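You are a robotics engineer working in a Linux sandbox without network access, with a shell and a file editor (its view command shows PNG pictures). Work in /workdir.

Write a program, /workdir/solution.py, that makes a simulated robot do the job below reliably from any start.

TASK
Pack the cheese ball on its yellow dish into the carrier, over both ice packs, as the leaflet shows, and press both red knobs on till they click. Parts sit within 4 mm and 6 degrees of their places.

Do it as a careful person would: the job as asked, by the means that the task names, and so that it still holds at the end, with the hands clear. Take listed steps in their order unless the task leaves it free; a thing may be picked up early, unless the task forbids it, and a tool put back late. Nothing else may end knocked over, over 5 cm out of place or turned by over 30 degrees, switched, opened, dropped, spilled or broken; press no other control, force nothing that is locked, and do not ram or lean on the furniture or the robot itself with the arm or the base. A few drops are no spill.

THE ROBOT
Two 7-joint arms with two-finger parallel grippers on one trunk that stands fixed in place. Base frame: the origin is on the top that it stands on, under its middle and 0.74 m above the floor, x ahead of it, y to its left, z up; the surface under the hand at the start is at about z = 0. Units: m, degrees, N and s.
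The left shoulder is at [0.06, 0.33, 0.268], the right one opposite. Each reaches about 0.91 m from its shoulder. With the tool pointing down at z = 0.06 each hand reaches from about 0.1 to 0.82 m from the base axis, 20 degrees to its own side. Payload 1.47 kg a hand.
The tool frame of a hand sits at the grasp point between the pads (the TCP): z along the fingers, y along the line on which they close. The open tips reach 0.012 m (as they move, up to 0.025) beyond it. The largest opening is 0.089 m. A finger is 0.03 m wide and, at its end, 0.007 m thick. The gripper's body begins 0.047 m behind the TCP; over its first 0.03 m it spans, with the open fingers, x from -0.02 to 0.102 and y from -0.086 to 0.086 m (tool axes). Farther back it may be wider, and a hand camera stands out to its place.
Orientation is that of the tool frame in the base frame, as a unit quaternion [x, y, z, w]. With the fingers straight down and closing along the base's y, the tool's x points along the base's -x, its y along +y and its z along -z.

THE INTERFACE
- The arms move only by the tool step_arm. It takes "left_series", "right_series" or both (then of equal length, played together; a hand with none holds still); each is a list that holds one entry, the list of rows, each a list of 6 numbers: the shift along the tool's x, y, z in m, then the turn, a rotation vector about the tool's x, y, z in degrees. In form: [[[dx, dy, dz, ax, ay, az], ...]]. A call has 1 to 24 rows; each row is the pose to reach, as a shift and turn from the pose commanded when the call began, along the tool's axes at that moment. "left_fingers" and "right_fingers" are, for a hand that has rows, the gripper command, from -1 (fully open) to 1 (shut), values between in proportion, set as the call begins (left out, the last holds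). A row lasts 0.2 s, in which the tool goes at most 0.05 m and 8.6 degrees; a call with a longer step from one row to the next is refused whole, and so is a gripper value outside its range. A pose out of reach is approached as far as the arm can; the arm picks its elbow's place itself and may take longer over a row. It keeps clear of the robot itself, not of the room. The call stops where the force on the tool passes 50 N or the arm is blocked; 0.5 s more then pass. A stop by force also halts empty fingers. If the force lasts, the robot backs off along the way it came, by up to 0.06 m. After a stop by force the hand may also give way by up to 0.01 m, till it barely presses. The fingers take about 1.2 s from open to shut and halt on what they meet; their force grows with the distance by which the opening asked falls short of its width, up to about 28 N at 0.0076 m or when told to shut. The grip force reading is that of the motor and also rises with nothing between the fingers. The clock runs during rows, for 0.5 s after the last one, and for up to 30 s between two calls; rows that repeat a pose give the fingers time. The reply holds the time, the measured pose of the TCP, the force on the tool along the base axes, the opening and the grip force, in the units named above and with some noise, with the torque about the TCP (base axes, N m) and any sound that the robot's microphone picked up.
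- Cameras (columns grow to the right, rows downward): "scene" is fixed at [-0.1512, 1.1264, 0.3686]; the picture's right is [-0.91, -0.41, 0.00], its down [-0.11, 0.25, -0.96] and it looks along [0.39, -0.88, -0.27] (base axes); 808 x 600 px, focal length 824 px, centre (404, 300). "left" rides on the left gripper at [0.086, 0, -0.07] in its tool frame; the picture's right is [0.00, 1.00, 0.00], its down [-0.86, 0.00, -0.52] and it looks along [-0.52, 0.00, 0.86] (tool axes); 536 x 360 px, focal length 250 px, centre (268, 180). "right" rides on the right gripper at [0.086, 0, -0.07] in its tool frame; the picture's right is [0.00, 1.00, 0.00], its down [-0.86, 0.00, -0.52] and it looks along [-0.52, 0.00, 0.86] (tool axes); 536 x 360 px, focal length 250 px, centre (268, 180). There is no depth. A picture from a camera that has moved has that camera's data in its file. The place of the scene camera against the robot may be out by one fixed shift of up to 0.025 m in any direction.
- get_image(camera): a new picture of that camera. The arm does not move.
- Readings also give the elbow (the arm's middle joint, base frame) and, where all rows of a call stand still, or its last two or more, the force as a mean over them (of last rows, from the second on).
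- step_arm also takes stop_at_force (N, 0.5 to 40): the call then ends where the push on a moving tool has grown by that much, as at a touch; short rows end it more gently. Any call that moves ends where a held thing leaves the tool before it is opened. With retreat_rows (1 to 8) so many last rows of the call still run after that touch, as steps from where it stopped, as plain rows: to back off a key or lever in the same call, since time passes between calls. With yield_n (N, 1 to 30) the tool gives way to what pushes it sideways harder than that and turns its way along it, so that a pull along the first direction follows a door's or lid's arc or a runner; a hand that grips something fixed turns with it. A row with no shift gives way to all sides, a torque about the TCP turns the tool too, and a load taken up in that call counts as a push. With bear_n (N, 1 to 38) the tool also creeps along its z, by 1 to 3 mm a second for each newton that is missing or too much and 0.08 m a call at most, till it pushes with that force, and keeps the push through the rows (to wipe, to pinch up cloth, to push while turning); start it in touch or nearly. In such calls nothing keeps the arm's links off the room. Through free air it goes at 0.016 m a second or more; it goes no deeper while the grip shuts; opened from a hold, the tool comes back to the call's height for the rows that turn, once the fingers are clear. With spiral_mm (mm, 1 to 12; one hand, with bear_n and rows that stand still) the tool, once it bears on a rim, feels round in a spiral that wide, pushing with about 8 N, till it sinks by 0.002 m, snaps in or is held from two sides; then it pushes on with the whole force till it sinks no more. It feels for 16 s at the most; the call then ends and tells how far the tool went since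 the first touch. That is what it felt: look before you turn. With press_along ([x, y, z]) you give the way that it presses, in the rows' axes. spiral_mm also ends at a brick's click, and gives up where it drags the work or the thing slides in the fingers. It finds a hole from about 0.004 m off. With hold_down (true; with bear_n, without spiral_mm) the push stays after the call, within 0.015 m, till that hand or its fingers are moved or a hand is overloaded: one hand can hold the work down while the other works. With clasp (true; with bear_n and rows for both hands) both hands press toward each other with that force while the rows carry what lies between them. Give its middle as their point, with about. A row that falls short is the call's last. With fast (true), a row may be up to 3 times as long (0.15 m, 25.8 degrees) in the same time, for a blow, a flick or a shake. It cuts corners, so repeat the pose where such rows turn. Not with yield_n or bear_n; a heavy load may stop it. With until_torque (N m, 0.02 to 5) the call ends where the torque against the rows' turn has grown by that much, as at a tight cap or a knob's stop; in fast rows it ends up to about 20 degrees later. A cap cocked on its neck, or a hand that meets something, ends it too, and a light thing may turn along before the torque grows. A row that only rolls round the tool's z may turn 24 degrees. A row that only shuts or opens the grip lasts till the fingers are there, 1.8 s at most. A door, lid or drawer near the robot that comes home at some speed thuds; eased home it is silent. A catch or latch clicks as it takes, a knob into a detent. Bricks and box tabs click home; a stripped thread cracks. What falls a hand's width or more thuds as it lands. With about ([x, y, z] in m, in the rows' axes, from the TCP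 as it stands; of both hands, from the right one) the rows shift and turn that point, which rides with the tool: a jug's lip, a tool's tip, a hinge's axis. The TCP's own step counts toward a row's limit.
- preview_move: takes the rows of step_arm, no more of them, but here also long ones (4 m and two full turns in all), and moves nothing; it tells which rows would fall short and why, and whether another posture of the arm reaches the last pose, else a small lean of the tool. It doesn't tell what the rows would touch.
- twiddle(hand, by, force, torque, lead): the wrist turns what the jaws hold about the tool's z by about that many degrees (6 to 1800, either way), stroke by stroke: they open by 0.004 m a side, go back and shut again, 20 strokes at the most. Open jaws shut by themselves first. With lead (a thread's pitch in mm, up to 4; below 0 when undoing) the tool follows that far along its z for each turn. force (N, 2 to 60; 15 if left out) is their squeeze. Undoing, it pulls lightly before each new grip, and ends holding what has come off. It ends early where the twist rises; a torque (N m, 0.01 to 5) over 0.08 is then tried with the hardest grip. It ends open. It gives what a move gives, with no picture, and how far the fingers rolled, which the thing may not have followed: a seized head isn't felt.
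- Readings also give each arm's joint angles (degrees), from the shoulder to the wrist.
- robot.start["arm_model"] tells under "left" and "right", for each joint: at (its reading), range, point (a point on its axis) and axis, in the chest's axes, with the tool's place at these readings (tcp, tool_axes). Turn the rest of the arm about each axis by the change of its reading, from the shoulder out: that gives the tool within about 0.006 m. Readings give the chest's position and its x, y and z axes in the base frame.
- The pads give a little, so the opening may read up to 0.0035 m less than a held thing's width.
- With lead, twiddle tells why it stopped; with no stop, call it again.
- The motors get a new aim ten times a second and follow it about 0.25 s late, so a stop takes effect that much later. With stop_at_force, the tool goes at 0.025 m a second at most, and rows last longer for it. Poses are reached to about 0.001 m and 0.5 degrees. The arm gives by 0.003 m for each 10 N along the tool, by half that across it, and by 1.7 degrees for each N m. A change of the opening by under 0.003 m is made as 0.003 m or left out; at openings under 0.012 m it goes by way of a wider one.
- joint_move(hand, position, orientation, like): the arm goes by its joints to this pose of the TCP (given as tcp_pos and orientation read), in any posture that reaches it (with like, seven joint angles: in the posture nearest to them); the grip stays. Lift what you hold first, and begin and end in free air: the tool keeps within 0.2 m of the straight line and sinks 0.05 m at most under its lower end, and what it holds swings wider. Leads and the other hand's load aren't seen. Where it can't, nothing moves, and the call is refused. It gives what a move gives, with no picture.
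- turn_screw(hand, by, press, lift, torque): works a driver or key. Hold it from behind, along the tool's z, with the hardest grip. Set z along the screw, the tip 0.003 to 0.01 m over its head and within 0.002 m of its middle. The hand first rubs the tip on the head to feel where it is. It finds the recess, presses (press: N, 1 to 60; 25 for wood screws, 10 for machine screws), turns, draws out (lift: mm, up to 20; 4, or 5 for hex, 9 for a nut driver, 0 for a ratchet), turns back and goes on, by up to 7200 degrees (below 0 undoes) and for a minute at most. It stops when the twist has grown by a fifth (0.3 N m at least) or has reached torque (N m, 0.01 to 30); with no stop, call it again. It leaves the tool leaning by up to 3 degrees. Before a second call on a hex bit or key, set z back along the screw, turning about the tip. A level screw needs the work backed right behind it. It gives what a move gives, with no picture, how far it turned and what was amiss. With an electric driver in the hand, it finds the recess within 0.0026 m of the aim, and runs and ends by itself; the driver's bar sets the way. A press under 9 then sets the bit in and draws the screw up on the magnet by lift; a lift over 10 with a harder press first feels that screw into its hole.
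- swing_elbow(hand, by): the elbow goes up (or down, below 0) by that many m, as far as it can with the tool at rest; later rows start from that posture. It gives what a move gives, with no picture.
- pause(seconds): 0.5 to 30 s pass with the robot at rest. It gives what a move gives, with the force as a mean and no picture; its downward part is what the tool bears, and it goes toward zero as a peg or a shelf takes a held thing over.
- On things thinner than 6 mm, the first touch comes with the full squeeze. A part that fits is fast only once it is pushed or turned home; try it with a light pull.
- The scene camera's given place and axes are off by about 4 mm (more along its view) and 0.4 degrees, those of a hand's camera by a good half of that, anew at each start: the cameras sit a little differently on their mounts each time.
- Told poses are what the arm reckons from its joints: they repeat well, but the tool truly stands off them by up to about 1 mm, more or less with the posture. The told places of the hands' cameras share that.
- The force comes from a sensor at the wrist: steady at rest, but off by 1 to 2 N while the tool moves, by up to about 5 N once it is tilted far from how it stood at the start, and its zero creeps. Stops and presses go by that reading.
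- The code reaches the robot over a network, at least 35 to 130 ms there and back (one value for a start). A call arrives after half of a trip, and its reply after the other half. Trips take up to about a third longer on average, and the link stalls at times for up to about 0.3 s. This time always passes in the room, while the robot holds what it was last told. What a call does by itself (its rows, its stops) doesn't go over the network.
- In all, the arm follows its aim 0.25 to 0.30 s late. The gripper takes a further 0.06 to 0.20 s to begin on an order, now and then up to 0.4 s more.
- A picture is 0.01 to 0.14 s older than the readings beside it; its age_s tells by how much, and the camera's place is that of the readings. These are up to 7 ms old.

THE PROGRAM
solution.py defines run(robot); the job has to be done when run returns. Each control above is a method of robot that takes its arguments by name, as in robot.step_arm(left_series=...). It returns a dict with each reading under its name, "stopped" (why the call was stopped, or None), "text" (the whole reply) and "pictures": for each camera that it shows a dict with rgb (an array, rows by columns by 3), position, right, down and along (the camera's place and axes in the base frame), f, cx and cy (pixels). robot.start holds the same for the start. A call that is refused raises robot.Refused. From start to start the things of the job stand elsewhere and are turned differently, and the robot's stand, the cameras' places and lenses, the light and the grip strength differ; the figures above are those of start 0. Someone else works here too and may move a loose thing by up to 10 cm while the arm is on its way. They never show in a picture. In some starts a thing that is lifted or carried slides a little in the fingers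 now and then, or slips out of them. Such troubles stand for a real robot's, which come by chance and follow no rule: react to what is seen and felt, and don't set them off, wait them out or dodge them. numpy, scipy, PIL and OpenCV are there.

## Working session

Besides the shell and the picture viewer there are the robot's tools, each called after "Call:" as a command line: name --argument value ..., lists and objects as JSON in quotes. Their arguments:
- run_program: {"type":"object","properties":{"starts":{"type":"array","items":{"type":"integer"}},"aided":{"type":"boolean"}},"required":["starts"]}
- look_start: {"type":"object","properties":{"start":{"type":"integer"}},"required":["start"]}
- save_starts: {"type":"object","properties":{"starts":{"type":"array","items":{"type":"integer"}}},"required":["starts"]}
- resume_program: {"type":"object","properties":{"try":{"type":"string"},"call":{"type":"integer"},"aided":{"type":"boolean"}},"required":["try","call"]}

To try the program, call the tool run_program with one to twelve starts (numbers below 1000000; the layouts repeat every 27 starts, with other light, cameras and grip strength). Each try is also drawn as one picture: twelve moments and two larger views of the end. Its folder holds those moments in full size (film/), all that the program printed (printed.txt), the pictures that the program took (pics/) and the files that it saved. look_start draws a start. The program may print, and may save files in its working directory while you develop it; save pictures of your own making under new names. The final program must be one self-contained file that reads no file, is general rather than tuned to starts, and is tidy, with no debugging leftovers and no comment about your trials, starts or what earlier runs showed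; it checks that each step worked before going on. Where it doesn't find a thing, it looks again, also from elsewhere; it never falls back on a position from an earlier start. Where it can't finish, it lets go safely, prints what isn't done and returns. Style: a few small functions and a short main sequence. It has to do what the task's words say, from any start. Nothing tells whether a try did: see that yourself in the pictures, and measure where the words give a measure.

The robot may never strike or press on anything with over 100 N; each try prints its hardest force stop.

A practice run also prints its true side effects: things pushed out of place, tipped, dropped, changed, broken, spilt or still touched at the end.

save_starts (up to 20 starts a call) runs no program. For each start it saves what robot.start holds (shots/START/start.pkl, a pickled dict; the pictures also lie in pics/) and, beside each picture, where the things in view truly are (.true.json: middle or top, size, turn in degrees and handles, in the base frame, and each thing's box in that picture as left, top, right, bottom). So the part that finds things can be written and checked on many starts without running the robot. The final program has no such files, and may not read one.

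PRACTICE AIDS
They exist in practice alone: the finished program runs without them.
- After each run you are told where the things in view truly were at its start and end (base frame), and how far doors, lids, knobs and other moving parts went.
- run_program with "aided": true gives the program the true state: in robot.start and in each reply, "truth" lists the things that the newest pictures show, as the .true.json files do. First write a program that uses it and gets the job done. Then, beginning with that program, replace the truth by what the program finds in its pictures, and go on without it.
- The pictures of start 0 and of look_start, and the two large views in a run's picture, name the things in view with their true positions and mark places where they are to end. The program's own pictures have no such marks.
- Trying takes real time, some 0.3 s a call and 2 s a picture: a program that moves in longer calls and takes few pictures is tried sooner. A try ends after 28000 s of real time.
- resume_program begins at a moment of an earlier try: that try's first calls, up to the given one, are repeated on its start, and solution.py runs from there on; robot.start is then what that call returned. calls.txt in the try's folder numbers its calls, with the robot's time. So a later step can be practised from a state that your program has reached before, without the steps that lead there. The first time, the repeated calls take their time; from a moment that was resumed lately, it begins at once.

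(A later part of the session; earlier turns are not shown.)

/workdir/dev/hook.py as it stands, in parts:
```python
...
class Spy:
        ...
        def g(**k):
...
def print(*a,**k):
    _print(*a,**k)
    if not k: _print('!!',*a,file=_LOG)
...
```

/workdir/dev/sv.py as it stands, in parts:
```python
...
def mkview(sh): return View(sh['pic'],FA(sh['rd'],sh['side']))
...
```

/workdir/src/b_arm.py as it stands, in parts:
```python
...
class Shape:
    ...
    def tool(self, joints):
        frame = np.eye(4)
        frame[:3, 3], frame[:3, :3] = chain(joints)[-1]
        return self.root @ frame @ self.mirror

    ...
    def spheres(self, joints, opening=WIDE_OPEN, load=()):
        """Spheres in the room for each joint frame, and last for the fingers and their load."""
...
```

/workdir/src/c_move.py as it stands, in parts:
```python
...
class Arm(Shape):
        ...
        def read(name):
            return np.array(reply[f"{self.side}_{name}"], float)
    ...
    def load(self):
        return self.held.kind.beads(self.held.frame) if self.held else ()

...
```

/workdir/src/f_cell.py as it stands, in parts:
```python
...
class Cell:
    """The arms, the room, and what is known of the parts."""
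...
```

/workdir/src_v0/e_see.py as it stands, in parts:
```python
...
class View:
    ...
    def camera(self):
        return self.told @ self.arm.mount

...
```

Call:
run_program --starts '[208,209,210,211,212,213,214,215,216,217,218,222]' --aided true

```text
start 208: the program ran to its end; ended at 502 s after 365 calls; force stops 0; side effects: none; picture: runs/020_start208/film.png
truly, at the start (base frame, m): carrier base middle [0.409, -0.089, 0.031], turned -84.0 degrees; ice pack middle [0.241, 0.122, 0.011], turned -83.0 degrees; ice pack middle [0.099, 0.169, 0.011], turned 46.0 degrees; carrier shelf middle [0.38, -0.442, 0.018], turned 173.0 degrees; cheese ball dish middle [0.137, -0.128, 0.047], turned 26.0 degrees; carrier dome middle [0.467, 0.301, 0.068], turned -164.0 degrees; locking knob middle [0.185, -0.327, 0.011], turned -77.0 degrees; locking knob middle [0.419, -0.571, 0.011], turned 27.0 degrees; leaflet middle [0.634, -0.125, 0.133], turned -91.0 degrees
truly, at the end (base frame, m): carrier base middle [0.408, -0.09, 0.031], turned -83.0 degrees; ice pack middle [0.447, -0.085, 0.016], turned -83.0 degrees; ice pack middle [0.368, -0.094, 0.016], turned -83.0 degrees; carrier shelf middle [0.408, -0.09, 0.048], turned 97.0 degrees; cheese ball dish middle [0.408, -0.092, 0.081], turned -84.0 degrees; carrier dome middle [0.408, -0.091, 0.11], turned 97.0 degrees; locking knob middle [0.423, -0.222, 0.058], turned 178.0 degrees; locking knob middle [0.392, 0.042, 0.058], turned 163.0 degrees
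truly, parts that move: microwave start button slides from 0 (shut) to 2 (open) mm: -0 at the start, -0 to -0 on the way, -0 at the end; microwave stop button slides from 0 (shut) to 2 (open) mm: -0 at the start, -0 to -0 on the way, -0 at the end
Trying again: the dome is not where it was.
The carrier is packed; both knobs have clicked.

start 209: the program ran to its end; ended at 494 s after 336 calls; force stops 0; side effects: none; picture: runs/020_start209/film.png
truly, at the start (base frame, m): carrier base middle [0.402, -0.002, 0.031], turned -91.0 degrees; ice pack middle [0.131, 0.113, 0.011], turned 84.0 degrees; ice pack middle [0.171, 0.317, 0.011], turned -73.0 degrees; carrier shelf middle [0.468, -0.429, 0.018], turned -165.0 degrees; cheese ball dish middle [0.193, -0.07, 0.047], turned 16.0 degrees; carrier dome middle [0.393, 0.356, 0.068], turned 108.0 degrees; locking knob middle [0.221, -0.447, 0.011], turned 90.0 degrees; leaflet middle [0.605, -0.05, 0.133], turned -89.0 degrees
truly, at the end (base frame, m): carrier base middle [0.403, -0.001, 0.031], turned -91.0 degrees; ice pack middle [0.443, -0.003, 0.016], turned 89.0 degrees; ice pack middle [0.364, 0.001, 0.016], turned 89.0 degrees; carrier shelf middle [0.404, 0.0, 0.048], turned 89.0 degrees; cheese ball dish middle [0.404, 0.0, 0.081], turned 89.0 degrees; carrier dome middle [0.404, -0.001, 0.11], turned 89.0 degrees; locking knob middle [0.405, 0.132, 0.058], turned -159.0 degrees; locking knob middle [0.401, -0.134, 0.058], turned -28.0 degrees
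truly, parts that move: microwave time dial turns from 0 (shut) to 330 (open) degrees: 0 at the start, 0 to 0 on the way, 0 at the end
The carrier is packed; both knobs have clicked.

start 210: the program ran to its end; ended at 455 s after 327 calls; force stops 0; side effects: none; picture: runs/020_start210/film.png
truly, at the start (base frame, m): carrier base middle [0.418, -0.205, 0.031], turned -92.0 degrees; ice pack middle [0.24, -0.235, 0.011], turned -66.0 degrees; ice pack middle [0.13, 0.146, 0.011], turned 75.0 degrees; carrier shelf middle [0.533, -0.571, 0.018], turned 1.0 degrees; cheese ball dish middle [0.301, -0.476, 0.047], turned 69.0 degrees; carrier dome middle [0.395, 0.193, 0.068], turned -92.0 degrees; locking knob middle [0.081, -0.504, 0.011], turned -48.0 degrees; locking knob middle [0.302, -0.64, 0.011], turned -12.0 degrees; leaflet middle [0.633, -0.19, 0.133], turned -91.0 degrees
truly, at the end (base frame, m): carrier base middle [0.419, -0.205, 0.031], turned -92.0 degrees; ice pack middle [0.458, -0.206, 0.016], turned 88.0 degrees; ice pack middle [0.38, -0.205, 0.016], turned -92.0 degrees; carrier shelf middle [0.419, -0.204, 0.048], turned 88.0 degrees; cheese ball dish middle [0.42, -0.206, 0.081], turned 88.0 degrees; carrier dome middle [0.419, -0.205, 0.11], turned -92.0 degrees; locking knob middle [0.423, -0.072, 0.058], turned 118.0 degrees; locking knob middle [0.415, -0.338, 0.058], turned -64.0 degrees
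The carrier is packed; both knobs have clicked.

start 211: the program ran to its end; ended at 494 s after 334 calls; force stops 0; side effects: none; picture: runs/020_start211/film.png
truly, at the start (base frame, m): carrier base middle [0.31, 0.058, 0.031], turned -179.0 degrees; ice pack middle [0.203, 0.282, 0.011], turned 148.0 degrees; ice pack middle [0.156, 0.523, 0.011], turned 40.0 degrees; carrier shelf middle [0.446, -0.253, 0.018], turned -22.0 degrees; cheese ball dish middle [0.111, -0.15, 0.047], turned 105.0 degrees; carrier dome middle [0.473, 0.503, 0.068], turned 49.0 degrees; locking knob middle [0.234, -0.27, 0.011], turned 177.0 degrees; locking knob middle [0.317, -0.083, 0.011], turned 66.0 degrees; leaflet middle [0.602, 0.095, 0.133], turned -90.0 degrees
truly, at the end (base frame, m): carrier base middle [0.311, 0.059, 0.031], turned -180.0 degrees; ice pack middle [0.311, 0.099, 0.016], turned -180.0 degrees; ice pack middle [0.312, 0.019, 0.016], turned 1.0 degrees; carrier shelf middle [0.31, 0.059, 0.048], turned -180.0 degrees; cheese ball dish middle [0.31, 0.059, 0.081], turned 1.0 degrees; carrier dome middle [0.31, 0.06, 0.11], turned -180.0 degrees; locking knob middle [0.178, 0.058, 0.058], turned -59.0 degrees; locking knob middle [0.444, 0.061, 0.058], turned 162.0 degrees
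truly, parts that move: microwave time dial turns from 0 (shut) to 330 (open) degrees: 0 at the start, 0 to 0 on the way, 0 at the end
The carrier is packed; both knobs have clicked.

start 212: the program ran to its end; ended at 453 s after 326 calls; force stops 0; side effects: none; picture: runs/020_start212/film.png
truly, at the start (base frame, m): carrier base middle [0.402, 0.169, 0.031], turned 84.0 degrees; ice pack middle [0.208, 0.202, 0.011], turned -51.0 degrees; ice pack middle [0.243, 0.474, 0.011], turned 174.0 degrees; carrier shelf middle [0.446, -0.273, 0.018], turned -100.0 degrees; cheese ball dish middle [0.203, -0.132, 0.047], turned 157.0 degrees; carrier dome middle [0.529, 0.517, 0.068], turned 20.0 degrees; locking knob middle [0.169, -0.311, 0.011], turned -104.0 degrees; locking knob middle [0.211, -0.017, 0.011], turned 121.0 degrees; leaflet middle [0.637, 0.136, 0.133], turned -90.0 degrees
truly, at the end (base frame, m): carrier base middle [0.404, 0.169, 0.031], turned 84.0 degrees; ice pack middle [0.444, 0.164, 0.016], turned -96.0 degrees; ice pack middle [0.365, 0.172, 0.016], turned 84.0 degrees; carrier shelf middle [0.404, 0.168, 0.048], turned -96.0 degrees; cheese ball dish middle [0.404, 0.169, 0.081], turned -96.0 degrees; carrier dome middle [0.405, 0.168, 0.11], turned 85.0 degrees; locking knob middle [0.391, 0.036, 0.058], turned 140.0 degrees; locking knob middle [0.418, 0.301, 0.058], turned -95.0 degrees
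truly, parts that move: microwave time dial turns from 0 (shut) to 330 (open) degrees: 0 at the start, 0 to 0 on the way, 0 at the end
The carrier is packed; both knobs have clicked.

start 213: the program ran to its end; ended at 465 s after 327 calls; force stops 0; side effects: none; picture: runs/020_start213/film.png
truly, at the start (base frame, m): carrier base middle [0.37, 0.053, 0.031], turned -94.0 degrees; ice pack middle [0.147, 0.041, 0.011], turned -99.0 degrees; ice pack middle [0.223, 0.386, 0.011], turned -23.0 degrees; carrier shelf middle [0.516, -0.344, 0.018], turned 118.0 degrees; cheese ball dish middle [0.272, -0.319, 0.047], turned -90.0 degrees; carrier dome middle [0.42, 0.384, 0.068], turned -88.0 degrees; locking knob middle [0.497, -0.088, 0.011], turned -82.0 degrees; locking knob middle [0.143, -0.231, 0.011], turned 39.0 degrees; leaflet middle [0.637, 0.099, 0.133], turned -87.0 degrees
truly, at the end (base frame, m): carrier base middle [0.371, 0.052, 0.031], turned -94.0 degrees; ice pack middle [0.411, 0.048, 0.016], turned 86.0 degrees; ice pack middle [0.331, 0.054, 0.016], turned -94.0 degrees; carrier shelf middle [0.37, 0.051, 0.048], turned -94.0 degrees; cheese ball dish middle [0.371, 0.052, 0.081], turned -95.0 degrees; carrier dome middle [0.37, 0.052, 0.11], turned 86.0 degrees; locking knob middle [0.361, -0.081, 0.058], turned -99.0 degrees; locking knob middle [0.38, 0.185, 0.058], turned 79.0 degrees
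truly, parts that move: microwave time dial turns from 0 (shut) to 330 (open) degrees: 0 at the start, 0 to 0 on the way, 0 at the end
The carrier is packed; both knobs have clicked.

start 214: the program ran to its end; ended at 456 s after 326 calls; force stops 0; side effects: none; picture: runs/020_start214/film.png
truly, at the start (base frame, m): carrier base middle [0.416, -0.081, 0.031], turned -95.0 degrees; ice pack middle [0.184, -0.138, 0.011], turned 155.0 degrees; ice pack middle [0.07, 0.18, 0.011], turned 61.0 degrees; carrier shelf middle [0.584, -0.485, 0.018], turned -123.0 degrees; cheese ball dish middle [0.226, -0.368, 0.047], turned 175.0 degrees; carrier dome middle [0.385, 0.295, 0.068], turned -63.0 degrees; locking knob middle [0.353, -0.504, 0.011], turned -50.0 degrees; locking knob middle [0.305, -0.555, 0.011], turned 5.0 degrees; leaflet middle [0.645, -0.082, 0.133], turned -90.0 degrees
truly, at the end (base frame, m): carrier base middle [0.417, -0.079, 0.031], turned -95.0 degrees; ice pack middle [0.457, -0.083, 0.016], turned -96.0 degrees; ice pack middle [0.378, -0.075, 0.016], turned 85.0 degrees; carrier shelf middle [0.417, -0.079, 0.048], turned 85.0 degrees; cheese ball dish middle [0.418, -0.08, 0.081], turned 85.0 degrees; carrier dome middle [0.417, -0.08, 0.11], turned -96.0 degrees; locking knob middle [0.405, -0.212, 0.058], turned -165.0 degrees; locking knob middle [0.429, 0.053, 0.058], turned 91.0 degrees
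truly, parts that move: microwave time dial turns from 0 (shut) to 330 (open) degrees: 0 at the start, 0 to 0 on the way, 0 at the end; microwave start button slides from 0 (shut) to 2 (open) mm: -0 at the start, -0 to -0 on the way, -0 at the end; microwave stop button slides from 0 (shut) to 2 (open) mm: -0 at the start, -0 to -0 on the way, -0 at the end
The carrier is packed; both knobs have clicked.

start 215: the program ran to its end; ended at 620 s after 422 calls; force stops 2, the hardest at 80 N; side effects: none; picture: runs/020_start215/film.png
truly, at the start (base frame, m): carrier base middle [0.41, -0.197, 0.031], turned -83.0 degrees; ice pack middle [0.222, -0.064, 0.011], turned -74.0 degrees; ice pack middle [0.157, 0.154, 0.011], turned -23.0 degrees; carrier shelf middle [0.482, -0.544, 0.018], turned -106.0 degrees; carrier dome middle [0.478, 0.162, 0.068], turned 176.0 degrees; locking knob middle [0.172, -0.274, 0.011], turned 46.0 degrees; leaflet middle [0.636, -0.204, 0.133], turned -90.0 degrees
truly, at the end (base frame, m): carrier base middle [0.413, -0.197, 0.031], turned -83.0 degrees; carrier shelf middle [0.413, -0.197, 0.048], turned -84.0 degrees; cheese ball dish middle [0.414, -0.198, 0.081], turned -85.0 degrees; carrier dome middle [0.412, -0.197, 0.11], turned 97.0 degrees; locking knob middle [0.397, -0.065, 0.058], turned 124.0 degrees; locking knob middle [0.429, -0.329, 0.058], turned 73.0 degrees; microwave start button middle [0.299, 0.51, 0.219], slid to -0.0 (shut 0.0, open 0.002)
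truly, parts that move: microwave start button slides from 0 (shut) to 2 (open) mm: -0 at the start, -0 to -0 on the way, -0 at the end
Trying again: the right arm was stopped (right hand): the force on the tool passed its limit at 80 N (the readings are from after the stop); the commanded pose is now the measured one.
The carrier is packed; both knobs have clicked.

start 216: the program ran to its end; ended at 697 s after 473 calls; force stops 0; side effects: none; picture: runs/020_start216/film.png
truly, at the start (base frame, m): carrier base middle [0.339, 0.118, 0.031], turned 162.0 degrees; ice pack middle [0.206, 0.345, 0.011], turned -179.0 degrees; ice pack middle [0.132, 0.533, 0.011], turned 29.0 degrees; carrier shelf middle [0.495, -0.294, 0.018], turned 129.0 degrees; cheese ball dish middle [0.263, -0.138, 0.047], turned -107.0 degrees; carrier dome middle [0.48, 0.496, 0.068], turned -70.0 degrees; locking knob middle [0.43, -0.063, 0.011], turned -111.0 degrees; locking knob middle [0.19, -0.357, 0.011], turned 46.0 degrees; leaflet middle [0.646, 0.099, 0.133], turned -90.0 degrees; microwave start button middle [0.299, 0.81, 0.219], slid to -0.0 (shut 0.0, open 0.002)
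truly, at the end (base frame, m): carrier base middle [0.339, 0.119, 0.031], turned 162.0 degrees; ice pack middle [0.327, 0.081, 0.016], turned -18.0 degrees; carrier shelf middle [0.339, 0.119, 0.048], turned 162.0 degrees; cheese ball dish middle [0.341, 0.118, 0.081], turned -18.0 degrees; carrier dome middle [0.337, 0.12, 0.11], turned 162.0 degrees; locking knob middle [0.465, 0.078, 0.058], turned -109.0 degrees; locking knob middle [0.212, 0.16, 0.058], turned -119.0 degrees
truly, parts that move: microwave start button slides from 0 (shut) to 2 (open) mm: -0 at the start, -0 to -0 on the way, -0 at the end; microwave time dial turns from 0 (shut) to 330 (open) degrees: 0 at the start, 0 to 0 on the way, 0 at the end; microwave stop button slides from 0 (shut) to 2 (open) mm: -0 at the start, -0 to -0 on the way, -0 at the end
Trying again: the shelf is not where it was.
Trying again: the dome is not where it was.
Trying again: there is no free way for the right arm.
The carrier is packed; both knobs have clicked.

start 217: the program ran to its end; ended at 493 s after 332 calls; force stops 0; side effects: none; picture: runs/020_start217/film.png
truly, at the start (base frame, m): carrier base middle [0.402, 0.068, 0.031], turned -98.0 degrees; ice pack middle [0.204, 0.16, 0.011], turned -36.0 degrees; ice pack middle [0.203, 0.453, 0.011], turned 155.0 degrees; carrier shelf middle [0.502, -0.279, 0.018], turned -33.0 degrees; cheese ball dish middle [0.127, -0.176, 0.047], turned -175.0 degrees; carrier dome middle [0.391, 0.472, 0.068], turned -93.0 degrees; locking knob middle [0.251, -0.044, 0.011], turned 121.0 degrees; locking knob middle [0.325, -0.173, 0.011], turned -174.0 degrees; leaflet middle [0.63, 0.126, 0.133], turned -87.0 degrees
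truly, at the end (base frame, m): carrier base middle [0.401, 0.069, 0.031], turned -98.0 degrees; ice pack middle [0.441, 0.063, 0.016], turned 82.0 degrees; ice pack middle [0.362, 0.074, 0.016], turned 82.0 degrees; carrier shelf middle [0.401, 0.068, 0.048], turned -98.0 degrees; cheese ball dish middle [0.402, 0.067, 0.081], turned 82.0 degrees; carrier dome middle [0.4, 0.068, 0.11], turned 82.0 degrees; locking knob middle [0.418, 0.201, 0.058], turned -17.0 degrees; locking knob middle [0.383, -0.063, 0.058], turned 90.0 degrees
The carrier is packed; both knobs have clicked.

start 218: the program ran to its end; ended at 941 s after 589 calls; force stops 0; side effects: none; picture: runs/020_start218/film.png
truly, at the start (base frame, m): carrier base middle [0.287, -0.138, 0.031], turned -171.0 degrees; ice pack middle [0.2, 0.087, 0.011], turned -97.0 degrees; ice pack middle [0.057, 0.151, 0.011], turned 124.0 degrees; carrier shelf middle [0.397, -0.437, 0.018], turned -86.0 degrees; cheese ball dish middle [0.237, -0.444, 0.047], turned -90.0 degrees; carrier dome middle [0.357, 0.14, 0.068], turned 87.0 degrees; locking knob middle [0.191, -0.584, 0.011], turned 14.0 degrees; locking knob middle [0.118, -0.425, 0.011], turned -20.0 degrees; leaflet middle [0.586, -0.154, 0.133], turned -90.0 degrees
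truly, at the end (base frame, m): carrier base middle [0.288, -0.145, 0.031], turned -172.0 degrees; ice pack middle [0.293, -0.184, 0.016], turned 8.0 degrees; ice pack middle [0.281, -0.106, 0.016], turned 8.0 degrees; carrier shelf middle [0.288, -0.144, 0.048], turned 8.0 degrees; cheese ball dish middle [0.29, -0.145, 0.081], turned 9.0 degrees; carrier dome middle [0.288, -0.143, 0.11], turned 8.0 degrees; locking knob middle [0.42, -0.126, 0.058], turned 46.0 degrees; locking knob middle [0.156, -0.163, 0.058], turned -110.0 degrees
truly, parts that move: microwave start button slides from 0 (shut) to 2 (open) mm: -0 at the start, -0 to -0 on the way, -0 at the end
Trying again: the ice pack slipped out of the fingers.
Trying again: the ice pack slipped out of the fingers.
Trying again: the dish slipped out of the fingers.
The carrier is packed; both knobs have clicked.

start 222: the program ran to its end; ended at 550 s after 378 calls; force stops 0; side effects: none; picture: runs/020_start222/film.png
truly, at the start (base frame, m): carrier base middle [0.304, -0.224, 0.031], turned 5.0 degrees; ice pack middle [0.203, 0.034, 0.011], turned 16.0 degrees; ice pack middle [0.166, 0.201, 0.011], turned 27.0 degrees; carrier shelf middle [0.56, -0.573, 0.018], turned 134.0 degrees; cheese ball dish middle [0.189, -0.583, 0.047], turned -87.0 degrees; carrier dome middle [0.491, 0.195, 0.068], turned 137.0 degrees; locking knob middle [0.31, -0.728, 0.011], turned 37.0 degrees; locking knob middle [0.222, -0.367, 0.011], turned -11.0 degrees; leaflet middle [0.636, -0.204, 0.133], turned -90.0 degrees
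truly, at the end (base frame, m): carrier base middle [0.305, -0.224, 0.031], turned 5.0 degrees; ice pack middle [0.301, -0.186, 0.016], turned 6.0 degrees; ice pack middle [0.31, -0.264, 0.016], turned 6.0 degrees; carrier shelf middle [0.307, -0.224, 0.048], turned -175.0 degrees; cheese ball dish middle [0.306, -0.224, 0.081], turned 6.0 degrees; carrier dome middle [0.306, -0.224, 0.11], turned -175.0 degrees; locking knob middle [0.438, -0.212, 0.058], turned -39.0 degrees; locking knob middle [0.173, -0.237, 0.058], turned 139.0 degrees; microwave start button middle [0.299, 0.51, 0.219], slid to -0.0 (shut 0.0, open 0.002)
truly, parts that move: microwave start button slides from 0 (shut) to 2 (open) mm: -0 at the start, -0 to -0 on the way, -0 at the end
The carrier is packed; both knobs have clicked.
```

```bash
cd /workdir; cp -r src src_v4; f=runs/020_start215/log.txt; n=$(grep -n 'passed its limit' $f | head -1 | cut -d: -f1); grep -E 'SURVEY|=====|!!' $f | cut -c1-260;  sed -n "$((n-14)),$((n+6))p" $f | cut -c1-230; echo; f=runs/020_start216/log.txt; n=$(grep -n 'no free way' $f | head -1 | cut -d: -f1);  sed -n "$((n-10)),$((n+4))p" $f | cut -c1-230
```

```text
  SURVEY [('base', 0.408, -0.197, 97), ('ice pack', 0.215, -0.062, 106), ('ice pack', 0.155, 0.154, 156), ('shelf', 0.481, -0.549, 74), ('dish', 0.233, -0.487, 28), ('dome', 0.478, 0.165, 176), ('knob', 0.169, -0.274, 1), ('knob', 0.266, -0.759, 0)] [ 0.736 -0
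===== ice pack right cost 0.13 lean 0 x -0.0 open 0.075 
  SURVEY [('base', 0.411, -0.196, 97), ('ice pack', 0.216, -0.062, 106), ('shelf', 0.481, -0.548, 74), ('dish', 0.233, -0.487, 28), ('dome', 0.478, 0.165, 176), ('knob', 0.268, -0.759, 0), ('knob', 0.17, -0.274, 1)] 
===== ice pack left cost 0.14 lean 0 x -0.0 open 0.075 
  SURVEY [('base', 0.409, -0.198, 97), ('shelf', 0.482, -0.549, 74), ('dish', 0.234, -0.487, 27), ('dome', 0.478, 0.164, 176), ('knob', 0.267, -0.76, 0), ('knob', 0.169, -0.275, 0)] 
===== shelf right cost 0.06 lean 0 x -0.087 open 0.035 
  SURVEY [('base', 0.41, -0.197, 97), ('dish', 0.233, -0.487, 27), ('dome', 0.479, 0.165, 176), ('knob', 0.267, -0.759, 0), ('knob', 0.17, -0.274, 1)] 
===== dish right cost 0.64 lean -10 x -0.069 open 0.035 
  SURVEY [('base', 0.41, -0.197, 97), ('dome', 0.479, 0.164, 176), ('knob', 0.268, -0.76, 0), ('knob', 0.17, -0.275, 0)] 
===== dome left cost 0.51 lean 20 x 0.009 open 0.045 
  SURVEY [('base', 0.409, -0.196, 97), ('knob', 0.267, -0.759, 0), ('knob', 0.169, -0.275, 0)] 
===== knob left cost 0.76 lean -10 x -0.004 open 0.05 
  SURVEY [('base', 0.41, -0.199, 97), ('knob', 0.267, -0.76, 0)] 
===== knob right cost 1.24 lean -10 x -0.004 open 0.05 
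!! Trying again: the right arm was stopped (right hand): the force on the tool passed its limit at 80 N (the readings are from after the stop); the commanded pose is now the measured one.
  SURVEY [('base', 0.411, -0.199, 97), ('knob', 0.274, -0.749, -1)] 
  SURVEY [('base', 0.411, -0.199, 97), ('knob', 0.274, -0.749, -1)] 
===== knob right cost 0.76 lean -10 x -0.004 open 0.05 TO TABLE
===== knob right cost 0.76 lean -10 x -0.004 open 0.05 TO TABLE
  SURVEY [('base', 0.411, -0.199, 96), ('knob', 0.279, 0.02, 5)] 
===== knob right cost 0.74 lean -10 x -0.004 open 0.05 
!! The carrier is packed; both knobs have clicked.
218 305.8 join l [0.4089, -0.1891, 0.3219] q [35, 16, 22, 88, 4, 59, -30] 0.1 de 0 F [-0.2, 0.5, -2.5]  
219 306.7 join l [0.4088, -0.1891, 0.2957] q [34, 16, 22, 92, 4, 55, -30] 2.2 de 3 F [-0.1, 0.3, -2.6]  
221 get_image left shot 51
223 get_image left shot 52
  FIT31 dome held share 0.76 moved [-0.1 -0.1 -0.1] [-0.   0.1 -0. ] err [-0.1  0.2  0. ] yaw 0.1 tilt 0.4/0
  FIT31 base share 0.82 moved [-0.7 -0.8  0. ] [-0.   0.  -0.2] err [ 0.6 -1.  -0.5] yaw -0.2 tilt 0.0/0
224 314.1 step l [0.4092, -0.1895, 0.2138] F [-0.2, 0.6, -2.7] M [-0.05, -0.02, 0.0] w 0.0128 27.4 {'stop_at_force': 5} 
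226 get_image left shot 53
  FIT32 dome held share 0.74 moved [ 0.  -0.3 -0.5] [-0.1  0.1 -0.2] err [ 0.6  0.2 -0.9] yaw -0.5 tilt 0.2/0
  FIT32 base share 0.96 moved [1.  0.8 0.1] [-0.   0.   0.2] err [-0.3 -0.2 -0.3] yaw 0.0 tilt 0.0/0
  FIT33 dome held share 0.74 moved [ 0.2 -0.2 -0.6] [-0.1 -0.  -0.1] err [ 0.7  0.4 -1.4] yaw -0.5 tilt 0.3/0
  FIT33 base share 0.96 moved [ 0.2 -0.1  0.2] [-0. -0.  0.] err [-0.3  0.  -0.2] yaw 0.1 tilt 0.0/0
227 320.4 step l [0.4085, -0.189, 0.1866] F [0.0, 0.6, -1.5] M [0.07, -0.03, 0.01] w 0.0128 28.4 {'stop_at_force': 5} ['stopped in row 20 (left hand): the force on the tool changed by as much as was asked; the commanded pose now l
  LOWER dome above 0.2
228 321.4 step l [0.4078, -0.1899, 0.1877] F [0.5, 0.2, -0.2] M [-0.02, 0.06, -0.04] w 0.0292 0.1 {'left_fingers': 0.348} ['stopped in row 1 (left hand): the force on the tool passed its limit at 50 N (the readings are from after 
229 325.2 step l [0.4083, -0.1895, 0.2974] F [-0.2, 0.5, 0.0] M [-0.07, -0.02, 0.0] w 0.0137 0.1  
231 get_image left shot 54
  FIT34 dome share 0.74 moved [ 2.1 -4.1  0.1] [-0.4  0.3 -0. ] err [ 2.  -0.1 -1. ] yaw 0.0 tilt 0.5/0
  FIT34 base share 0.75 moved [ 2.3 -4.6 -0. ] [0. 0. 0.] err [ 2.  -0.1 -0.2] yaw 0.1 tilt 0.0/0
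232 328.4 join l [0.5202, 0.0494, 0.4344] q [54, 12, -26, 71, 1, 91, -15] 3.1 de 3 F [0.0, 0.4, -0.1]  
233 330.2 join l [0.417, 0.2851, 0.5852] q [80, 6, -76, 51, -3, 128, 2] 3.9 de 7 F [0.0, -0.1, -0.2]  

400 get_image left shot 88
401 581.2 join l [0.4172, 0.2853, 0.5849] q [77, 5, -72, 50, -4, 128, 3] 8.5 de 10 F [0.3, 0.1, -0.2]  
403 get_image left shot 89
404 583.6 join r [0.5042, -0.2793, 0.631] q [74, 7, -72, 49, -2, 107, 1] 7.9 de 5 F [0.0, -0.5, 0.0]  
406 get_image right shot 90
407 586.7 join r [0.4168, -0.2848, 0.5849] q [79, 6, -75, 50, -2, 128, 2] 5.1 de 7 F [0.7, -0.2, 0.0]  
409 get_image right shot 91
  SURVEY [('base', 0.34, 0.119, 162), ('knob', 0.19, -0.361, 0)] 
===== knob right cost 1.76 lean -20 x -0.009 open 0.05 
410 592.2 step r [0.4168, -0.2849, 0.5848] F [0.8, -0.3, 0.0] M [0.06, 0.11, -0.02] w 0.0501 0.1 {'right_fingers': -0.124} 
!! Trying again: there is no free way for the right arm.
411 595.9 join l [0.5036, 0.2802, 0.6317] q [78, 7, -76, 50, -2, 106, 1] 4.1 de 4 F [0.9, -0.8, -0.4]  
413 get_image left shot 92
414 598.4 join l [0.4178, 0.2858, 0.5849] q [76, 7, -74, 50, -2, 128, 1] 5.9 de 4 F [0.6, -0.4, -0.2]  
416 get_image left shot 93
```

```bash
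cd /workdir; f=runs/020_start215/log.txt; n=$(grep -n 'the right arm was stopped' $f | head -1 | cut -d: -f1); sed -n "$((n-17)),$((n+5))p" $f | cut -c1-250; grep SURVEY $f | head -1 | rev | cut -c1-30 | rev; grep -l 'passed its limit' runs/0[12]*/log.txt; grep -h 'passed its limit' runs/01[0-7]*/log.txt | cut -c1-200 | head
```

```text
281 403.4 join l [0.4173, 0.2858, 0.5849] q [79, 6, -76, 50, -2, 128, 2] 3.5 de 6 F [0.1, 0.3, 0.1]  
282 405.2 step l [0.4175, 0.2857, 0.5842] F [0.0, 0.2, 0.0] M [-0.04, 0.0, -0.01] w 0.0887 0.1 {'left_fingers': -1.0} 
283 406.6 join l [0.5039, 0.2793, 0.6313] q [76, 7, -75, 50, -1, 106, 1] 5.2 de 4 F [0.4, -0.2, -0.1]  
285 get_image left shot 65
286 409.2 join l [0.4172, 0.2857, 0.585] q [77, 6, -73, 50, -3, 128, 2] 7.2 de 8 F [0.3, 0.8, -0.3]  
288 get_image left shot 66
289 411.9 join r [0.5041, -0.279, 0.6316] q [74, 8, -73, 49, 0, 107, 0] 6.6 de 4 F [-1.2, -0.5, -0.2]  
291 get_image right shot 67
292 414.4 join r [0.418, -0.2859, 0.5849] q [77, 5, -72, 50, -4, 128, 3] 8.2 de 9 F [-0.1, -0.8, 0.0]  
294 get_image right shot 68
  SURVEY [('base', 0.41, -0.199, 97), ('knob', 0.267, -0.76, 0)] 
===== knob right cost 1.24 lean -10 x -0.004 open 0.05 
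295 419.8 step r [0.4177, -0.2857, 0.5845] F [-0.2, -0.2, 0.1] M [0.05, -0.02, 0.0] w 0.05 0.1 {'right_fingers': -0.124} 
296 422.0 join r [0.4704, -0.5825, 0.4036] q [26, 1, -55, 88, -7, 89, -66] 6.3 de 2 F [0.3, -0.3, 0.1]  
297 424.2 join r [0.2673, -0.7558, 0.2113] q [-33, -4, -29, 126, -10, 51, -135] 3.1 de 1 F [0.4, -0.4, 0.1]  
298 425.5 join r [0.2719, -0.7577, 0.1338] q [-39, 4, -22, 132, -10, 37, -134] 10.1 de 22 F [0.2, 0.0, -0.1]  ['stopped (right hand): the force on the tool passed its limit at 80 N (the readings are from after the stop); t']
299 426.6 join r [0.2679, -0.7566, 0.2117] q [-39, -4, -22, 126, -10, 50, -135] 6.3 de 2 F [0.3, -0.3, 0.1]  
!! Trying again: the right arm was stopped (right hand): the force on the tool passed its limit at 80 N (the readings are from after the stop); the commanded pose is now the measured one.
300 428.9 join r [0.4681, -0.5907, 0.3992] q [16, 2, -46, 88, -5, 89, -67] 5.0 de 1 F [0.5, -0.2, -0.1]  
301 431.1 join r [0.4175, -0.2854, 0.5854] q [78, 6, -75, 50, -2, 128, 2] 4.8 de 5 F [0.0, -0.4, 0.0]  
302 432.4 join l [0.5037, 0.2784, 0.6313] q [75, 6, -71, 50, -4, 106, 2] 9.2 de 8 F [-0.1, 0.5, 0.2]  
304 get_image left shot 69
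305 434.9 join l [0.4177, 0.2857, 0.5848] q [79, 6, -75, 51, -3, 128, 2] 4.6 de 7 F [-0.2, 0.5, -0.1]  
runs/013_start125/log.txt
runs/020_start215/log.txt
392 621.7 step l [0.3808, 0.1207, 0.074] F [-0.1, 0.0, 0.8] M [0.0, 0.03, 0.0] w 0.0236 27.9 {'bear_n': 37} ['stopped in row 9 (left hand): the force on the tool passed its limit at 50 N (the readingsbash: rev: command not found
bash: rev: command not found
```

```bash
cd /workdir; f=runs/020_start215/log.txt; grep SURVEY $f | head -1 | tail -c 30; grep -E 'IDENT' $f; n=$(grep -n 'TO TABLE' $f | head -1 | cut -d: -f1); sed -n "$((n-22)),$((n+12))p" $f | grep -v ' l ' | cut -c1-200; cat > dev/pic.py <<'E'
import sys,pickle,cv2,numpy as np
S,F=pickle.load(open(f'runs/{sys.argv[1]}/shots.pkl','rb'))
ims=[cv2.imdecode(S[int(i)]['pic']['rgb'],1) for i in sys.argv[2:]]
ims+=[ims[0]*0]*(len(ims)%2)
im=np.vstack([np.hstack(ims[i:i+2]) for i in range(0,len(ims),2)])
cv2.imwrite('/tmp/p.png',np.clip(im*1.3,0,255).astype(np.uint8))
E
python dev/pic.py 020_start215 68 73 74 75
```

```text
9, 0)] [ 0.736 -0.8    0.38 ]
  IDENT knob [73] [([0.274, -0.749, 0.007], True, 'err [2.6 2.8 7.1] yaw 0.0 tilt 4.1/0')]
  IDENT knob [82, 83, 84] [([0.279, 0.02, 0.0], False, 'err [-0.1 -0.2  0. ] yaw 0.0 tilt 0.0/0')]
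304 get_image left shot 69
307 get_image left shot 70
308 437.8 step r [0.4176, -0.2858, 0.5849] F [0.0, -0.4, 0.1] M [0.08, 0.01, 0.0] w 0.0887 0.0 {'right_fingers': -1.0} 
309 439.1 join r [0.5033, -0.2794, 0.6312] q [77, 6, -74, 50, -4, 106, 2] 6.5 de 7 F [-1.3, -0.5, 0.2]  
311 get_image right shot 71
312 441.7 join r [0.4176, -0.2864, 0.5848] q [78, 4, -72, 51, -4, 127, 3] 8.5 de 12 F [-0.1, -0.4, -0.3]  
314 get_image right shot 72
315 446.4 join r [0.4228, -0.6083, 0.4294] q [52, -10, -78, 85, -16, 97, -65] 1.7 de 7 F [0.2, -0.1, -0.1]  
316 448.8 join r [0.2659, -0.7393, 0.209] q [30, -28, -84, 120, -31, 67, -130] 0.4 de 2 F [-0.3, -0.2, 0.2]  
317 449.7 join r [0.266, -0.7392, 0.1721] q [34, -27, -90, 123, -32, 61, -129] 0.9 de 4 F [-0.3, -0.3, 0.5]  
319 get_image right shot 73
320 452.0 join r [0.2665, -0.7387, 0.2104] q [30, -29, -83, 120, -31, 68, -129] 0.3 de 1 F [-0.2, -0.4, 0.2]  
321 454.9 join r [0.4157, -0.6176, 0.4257] q [54, -9, -82, 85, -15, 97, -65] 1.1 de 4 F [0.0, -0.3, 0.1]  
322 457.1 join r [0.4171, -0.2863, 0.585] q [79, 6, -75, 50, -3, 128, 2] 4.7 de 6 F [0.0, -0.6, -0.1]  
  IDENT knob [73] [([0.274, -0.749, 0.007], True, 'err [2.6 2.8 7.1] yaw 0.0 tilt 4.1/0')]
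  SURVEY [('base', 0.411, -0.199, 97), ('knob', 0.274, -0.749, -1)] 
325 463.9 join r [0.2715, -0.1702, 0.5964] q [70, -8, -27, 55, -1, 139, 0] 3.8 de 2 F [0.3, 0.0, 0.2]  
326 465.6 join r [0.0422, -0.1987, 0.6209] q [66, -23, 16, 60, 0, 150, -1] 2.3 de 4 F [-0.1, -0.2, 0.0]  
  SURVEY [('base', 0.411, -0.199, 97), ('knob', 0.274, -0.749, -1)] 
===== knob right cost 0.76 lean -10 x -0.004 open 0.05 TO TABLE
===== knob right cost 0.76 lean -10 x -0.004 open 0.05 TO TABLE
327 470.1 step r [0.0427, -0.1987, 0.6206] F [0.0, -0.5, 0.0] M [0.09, 0.01, 0.01] w 0.05 0.0 {'right_fingers': -0.124} 
328 473.0 join r [0.4387, -0.3005, 0.4593] q [21, -16, -10, 96, -9, 98, -63] 0.2 de 1 F [-0.1, -0.3, 0.1]  
329 475.9 join r [0.2749, -0.7423, 0.2122] q [-22, -9, -36, 131, -19, 47, -125] 0.2 de 0 F [0.3, -0.2, -0.1]  
330 477.3 join r [0.275, -0.7422, 0.1011] q [-48, 5, -12, 138, -17, 27, -125] 0.7 de 1 F [0.5, -0.2, -0.2]  
332 get_image right shot 74
  FIT41 knob share 1.00 moved [ 0.2  0.6 -2.1] [-0.1 -0.2 -0. ] err [3.2 2.3 5. ] yaw 0.0 tilt 4.2/0
333 480.2 step r [0.2743, -0.7428, 0.0688] F [0.4, -0.4, -0.2] M [0.07, 0.05, -0.01] w 0.05 0.1  
335 get_image right shot 75
  FIT42 knob share 0.98 moved [ 0.7 -0.1 -2. ] [-0.2 -0.  -0.2] err [3.  1.5 3. ] yaw 0.0 tilt 4.2/0
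  FIT43 knob share 0.98 moved [ 0.8  0.  -1.3] [-0.1  0.2 -0.2] err [2.8 0.6 1.8] yaw 0.0 tilt 4.0/0
336 484.6 step r [0.274, -0.7441, 0.0351] F [0.5, -0.4, 0.1] M [0.09, 0.07, -0.02] w 0.05 0.0 {'stop_at_force': 8} 
```

View /tmp/p.png

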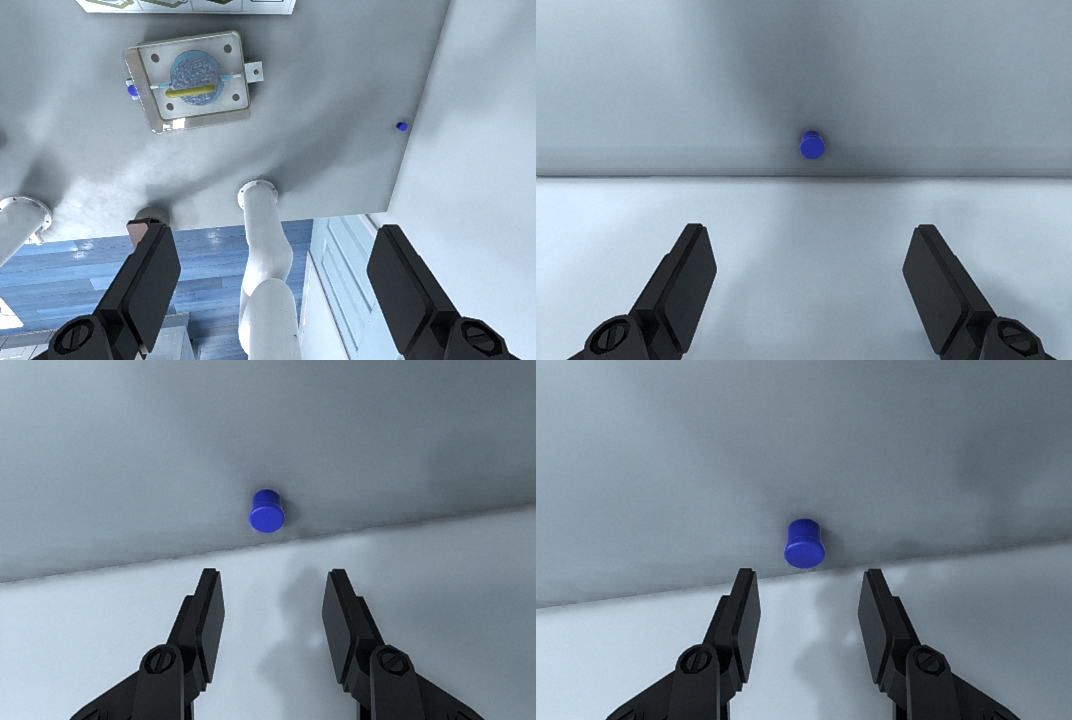

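```bash
cd /workdir; cat > dev/w.py <<'E'
exec(open('dev/sv.py').read())
class FR:
    class Refused(Exception): pass
    def __init__(s,k): s.start=pickle.load(open(f'shots/{k}/start.pkl','rb'))
cell=Cell(FR(26)); R=cell.arms[1]
for q in ([-33,-4,-29,126,-10,51,-135],[-39,4,-22,132,-10,37,-134],[-22,-9,-36,131,-19,47,-125],[-48,5,-12,138,-17,27,-125]):
    q=np.array(q,float); G=R.spheres(q,.05); print(R.tool(q)[:3,3],R.tool(q)[:3,2],[round(float((g[:,1]-g[:,3]).min()),3) for g in G], [round(float(g[(g[:,1]-g[:,3]).argmin(),2]),2) for g in G[4:]])
S,F=pickle.load(open('runs/020_start215/shots.pkl','rb'))
for i,px in ((73,(268,177)),(74,(268,541-360)),(75,(268,571-360))):
    sh=dict(S[i]); sh['pic']=dict(sh['pic'],rgb=cv2.imdecode(sh['pic']['rgb'],1)); v=mkview(sh)
    d=v.camera[:3,:3]@np.r_[(np.array(px)-v.centre)/v.focal,1]; o=v.camera[:3,3]; print(o-d*o[2]/d[2])
E
python dev/w.py; grep -h SURVEY runs/0[12]*/log.txt | grep -o '\] \[ *0\.[67].*' | sort | uniq -c | awk '{print $4,$5,$6}' | tr -d '[]' | awk '{print $2}' | sort -n | uniq -c | tr '\n' ';'; sed -n 296,299p runs/020_start215/calls.txt; grep -n "stopped" runs/020_start215/log.txt | grep limit | cut -c1-420
```

```text
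[ 0.261 -0.756  0.209] [-0.033 -0.153 -0.988] [-0.38, -0.374, -0.449, -0.585, -0.723, -0.772, -0.778, -0.779] [0.45, 0.36, 0.33, 0.2]
[ 0.274 -0.753  0.132] [-0.049 -0.18  -0.982] [-0.38, -0.383, -0.474, -0.596, -0.719, -0.766, -0.772, -0.776] [0.37, 0.29, 0.25, 0.12]
[ 0.276 -0.74   0.21 ] [-0.028 -0.235 -0.972] [-0.38, -0.371, -0.446, -0.567, -0.703, -0.744, -0.753, -0.764] [0.45, 0.36, 0.28, 0.2]
[ 0.279 -0.741  0.101] [-0.034 -0.241 -0.97 ] [-0.38, -0.386, -0.481, -0.59, -0.705, -0.744, -0.753, -0.765] [0.34, 0.25, 0.19, 0.09]
[ 0.266 -0.796  0.   ]
[ 0.267 -0.793  0.   ]
[ 0.266 -0.793  0.   ]
      1 -0.8;      2 -0.796;      3 -0.792;      2 -0.788;      1 -0.784;      2 -0.74;      4 -0.692;      3 -0.688;      1 -0.596;      2 -0.592;      1 -0.588;      1 -0.544;      1 -0.54;      1 -0.496;      1 -0.492;      3 -0.488;      1 -0.484;296 422.0 s joint_move
297 424.2 s joint_move
298 425.5 s joint_move
299 426.6 s joint_move
245:228 321.4 step l [0.4078, -0.1899, 0.1877] F [0.5, 0.2, -0.2] M [-0.02, 0.06, -0.04] w 0.0292 0.1 {'left_fingers': 0.348} ['stopped in row 1 (left hand): the force on the tool passed its limit at 50 N (the readings are from after the ']
317:298 425.5 join r [0.2719, -0.7577, 0.1338] q [-39, 4, -22, 132, -10, 37, -134] 10.1 de 22 F [0.2, 0.0, -0.1]  ['stopped (right hand): the force on the tool passed its limit at 80 N (the readings are from after the stop); t']
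319:!! Trying again: the right arm was stopped (right hand): the force on the tool passed its limit at 80 N (the readings are from after the stop); the commanded pose is now the measured one.
```

```bash
cd /workdir; cat > solution.py <<'E'
import numpy as np, cv2
from scipy.spatial.transform import Rotation
def run(robot):
    def show(tag,r):
        print(tag,r['right_tcp_pos'],r['right_wrist_force'],r['right_wrist_torque'],np.round(r['right_joint angles']),r['right_gripper_width'],(r['stopped'] or '')[:60])
        return r
    r=show('start',robot.start)
    R=Rotation.from_quat(r['right_orientation']).as_matrix(); print(np.round(R,2))
    for i in range(4):
        r=show(i,robot.step_arm(right_series=[[list(R.T@[0,0,-.003*k])+[0,0,0] for k in range(1,11)]],stop_at_force=4))
        if r['stopped']: break
    r=show('side',robot.step_arm(right_series=[[list(R.T@[0,-.002*k,0])+[0,0,0] for k in range(1,21)]],stop_at_force=4))
    r=show('side',robot.step_arm(right_series=[[list(R.T@[0,-.001*k,0])+[0,0,0] for k in range(1,4)]]))
E
```

```text
(no output)
```

Call:
resume_program --try "020_start215" --call 297

```text
start 215: the program ran to its end; ended at 437 s after 6 calls; force stops 1, the hardest at 50 N; side effects: none; picture: runs/021_start215/film.png
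truly, at the start (base frame, m): carrier base middle [0.41, -0.197, 0.031], turned -83.0 degrees; ice pack middle [0.222, -0.064, 0.011], turned -74.0 degrees; ice pack middle [0.157, 0.154, 0.011], turned -23.0 degrees; carrier shelf middle [0.482, -0.544, 0.018], turned -106.0 degrees; carrier dome middle [0.478, 0.162, 0.068], turned 176.0 degrees; locking knob middle [0.172, -0.274, 0.011], turned 46.0 degrees; leaflet middle [0.636, -0.204, 0.133], turned -90.0 degrees
truly, at the end (base frame, m): carrier base middle [0.413, -0.197, 0.031], turned -83.0 degrees; carrier shelf middle [0.414, -0.197, 0.048], turned -84.0 degrees; cheese ball dish middle [0.414, -0.198, 0.081], turned -85.0 degrees; carrier dome middle [0.412, -0.197, 0.11], turned 97.0 degrees; locking knob middle [0.397, -0.065, 0.058], turned 124.0 degrees; locking knob middle [0.271, -0.751, 0.011], turned -159.0 degrees; microwave start button middle [0.299, 0.51, 0.219], slid to -0.0 (shut 0.0, open 0.002)
truly, parts that move: microwave start button slides from 0 (shut) to 2 (open) mm: -0 at the start, -0 to -0 on the way, -0 at the end
start [0.2673, -0.7558, 0.2112] [0.4, -0.4, 0.1] [0.07, 0.07, -0.02] [ -33.   -4.  -29.  126.  -10.   51. -135.] 0.05 
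[[ 0.17  0.98 -0.03]
 [ 0.97 -0.18 -0.17]
 [-0.17 -0.   -0.99]]
0 [0.2681, -0.7556, 0.1807] [0.2, -0.2, -0.1] [0.03, 0.04, 0.0] [ -33.   -1.  -29.  129.  -10.   45. -135.] 0.05 
1 [0.268, -0.7557, 0.1512] [0.5, -0.3, 0.0] [0.06, 0.07, -0.02] [ -33.    2.  -29.  131.   -9.   40. -136.] 0.05 
2 [0.2679, -0.7556, 0.1205] [0.2, -0.4, -0.1] [0.06, 0.04, -0.01] [ -33.    6.  -29.  133.   -7.   35. -137.] 0.05 
3 [0.268, -0.7556, 0.0912] [0.1, -0.3, 0.0] [0.05, 0.02, -0.01] [ -34.   10.  -28.  134.   -4.   30. -138.] 0.05 
side [0.2679, -0.7577, 0.0916] [-0.1, 0.6, 0.5] [-0.04, 0.01, -0.01] [ -34.   10.  -28.  134.   -4.   30. -138.] 0.05 stopped in row 3 (right hand): the force on the tool changed
side [0.2683, -0.7587, 0.0909] [0.2, 5.1, 0.9] [-0.49, 0.05, 0.03] [ -34.   10.  -28.  134.   -4.   28. -139.] 0.05
```

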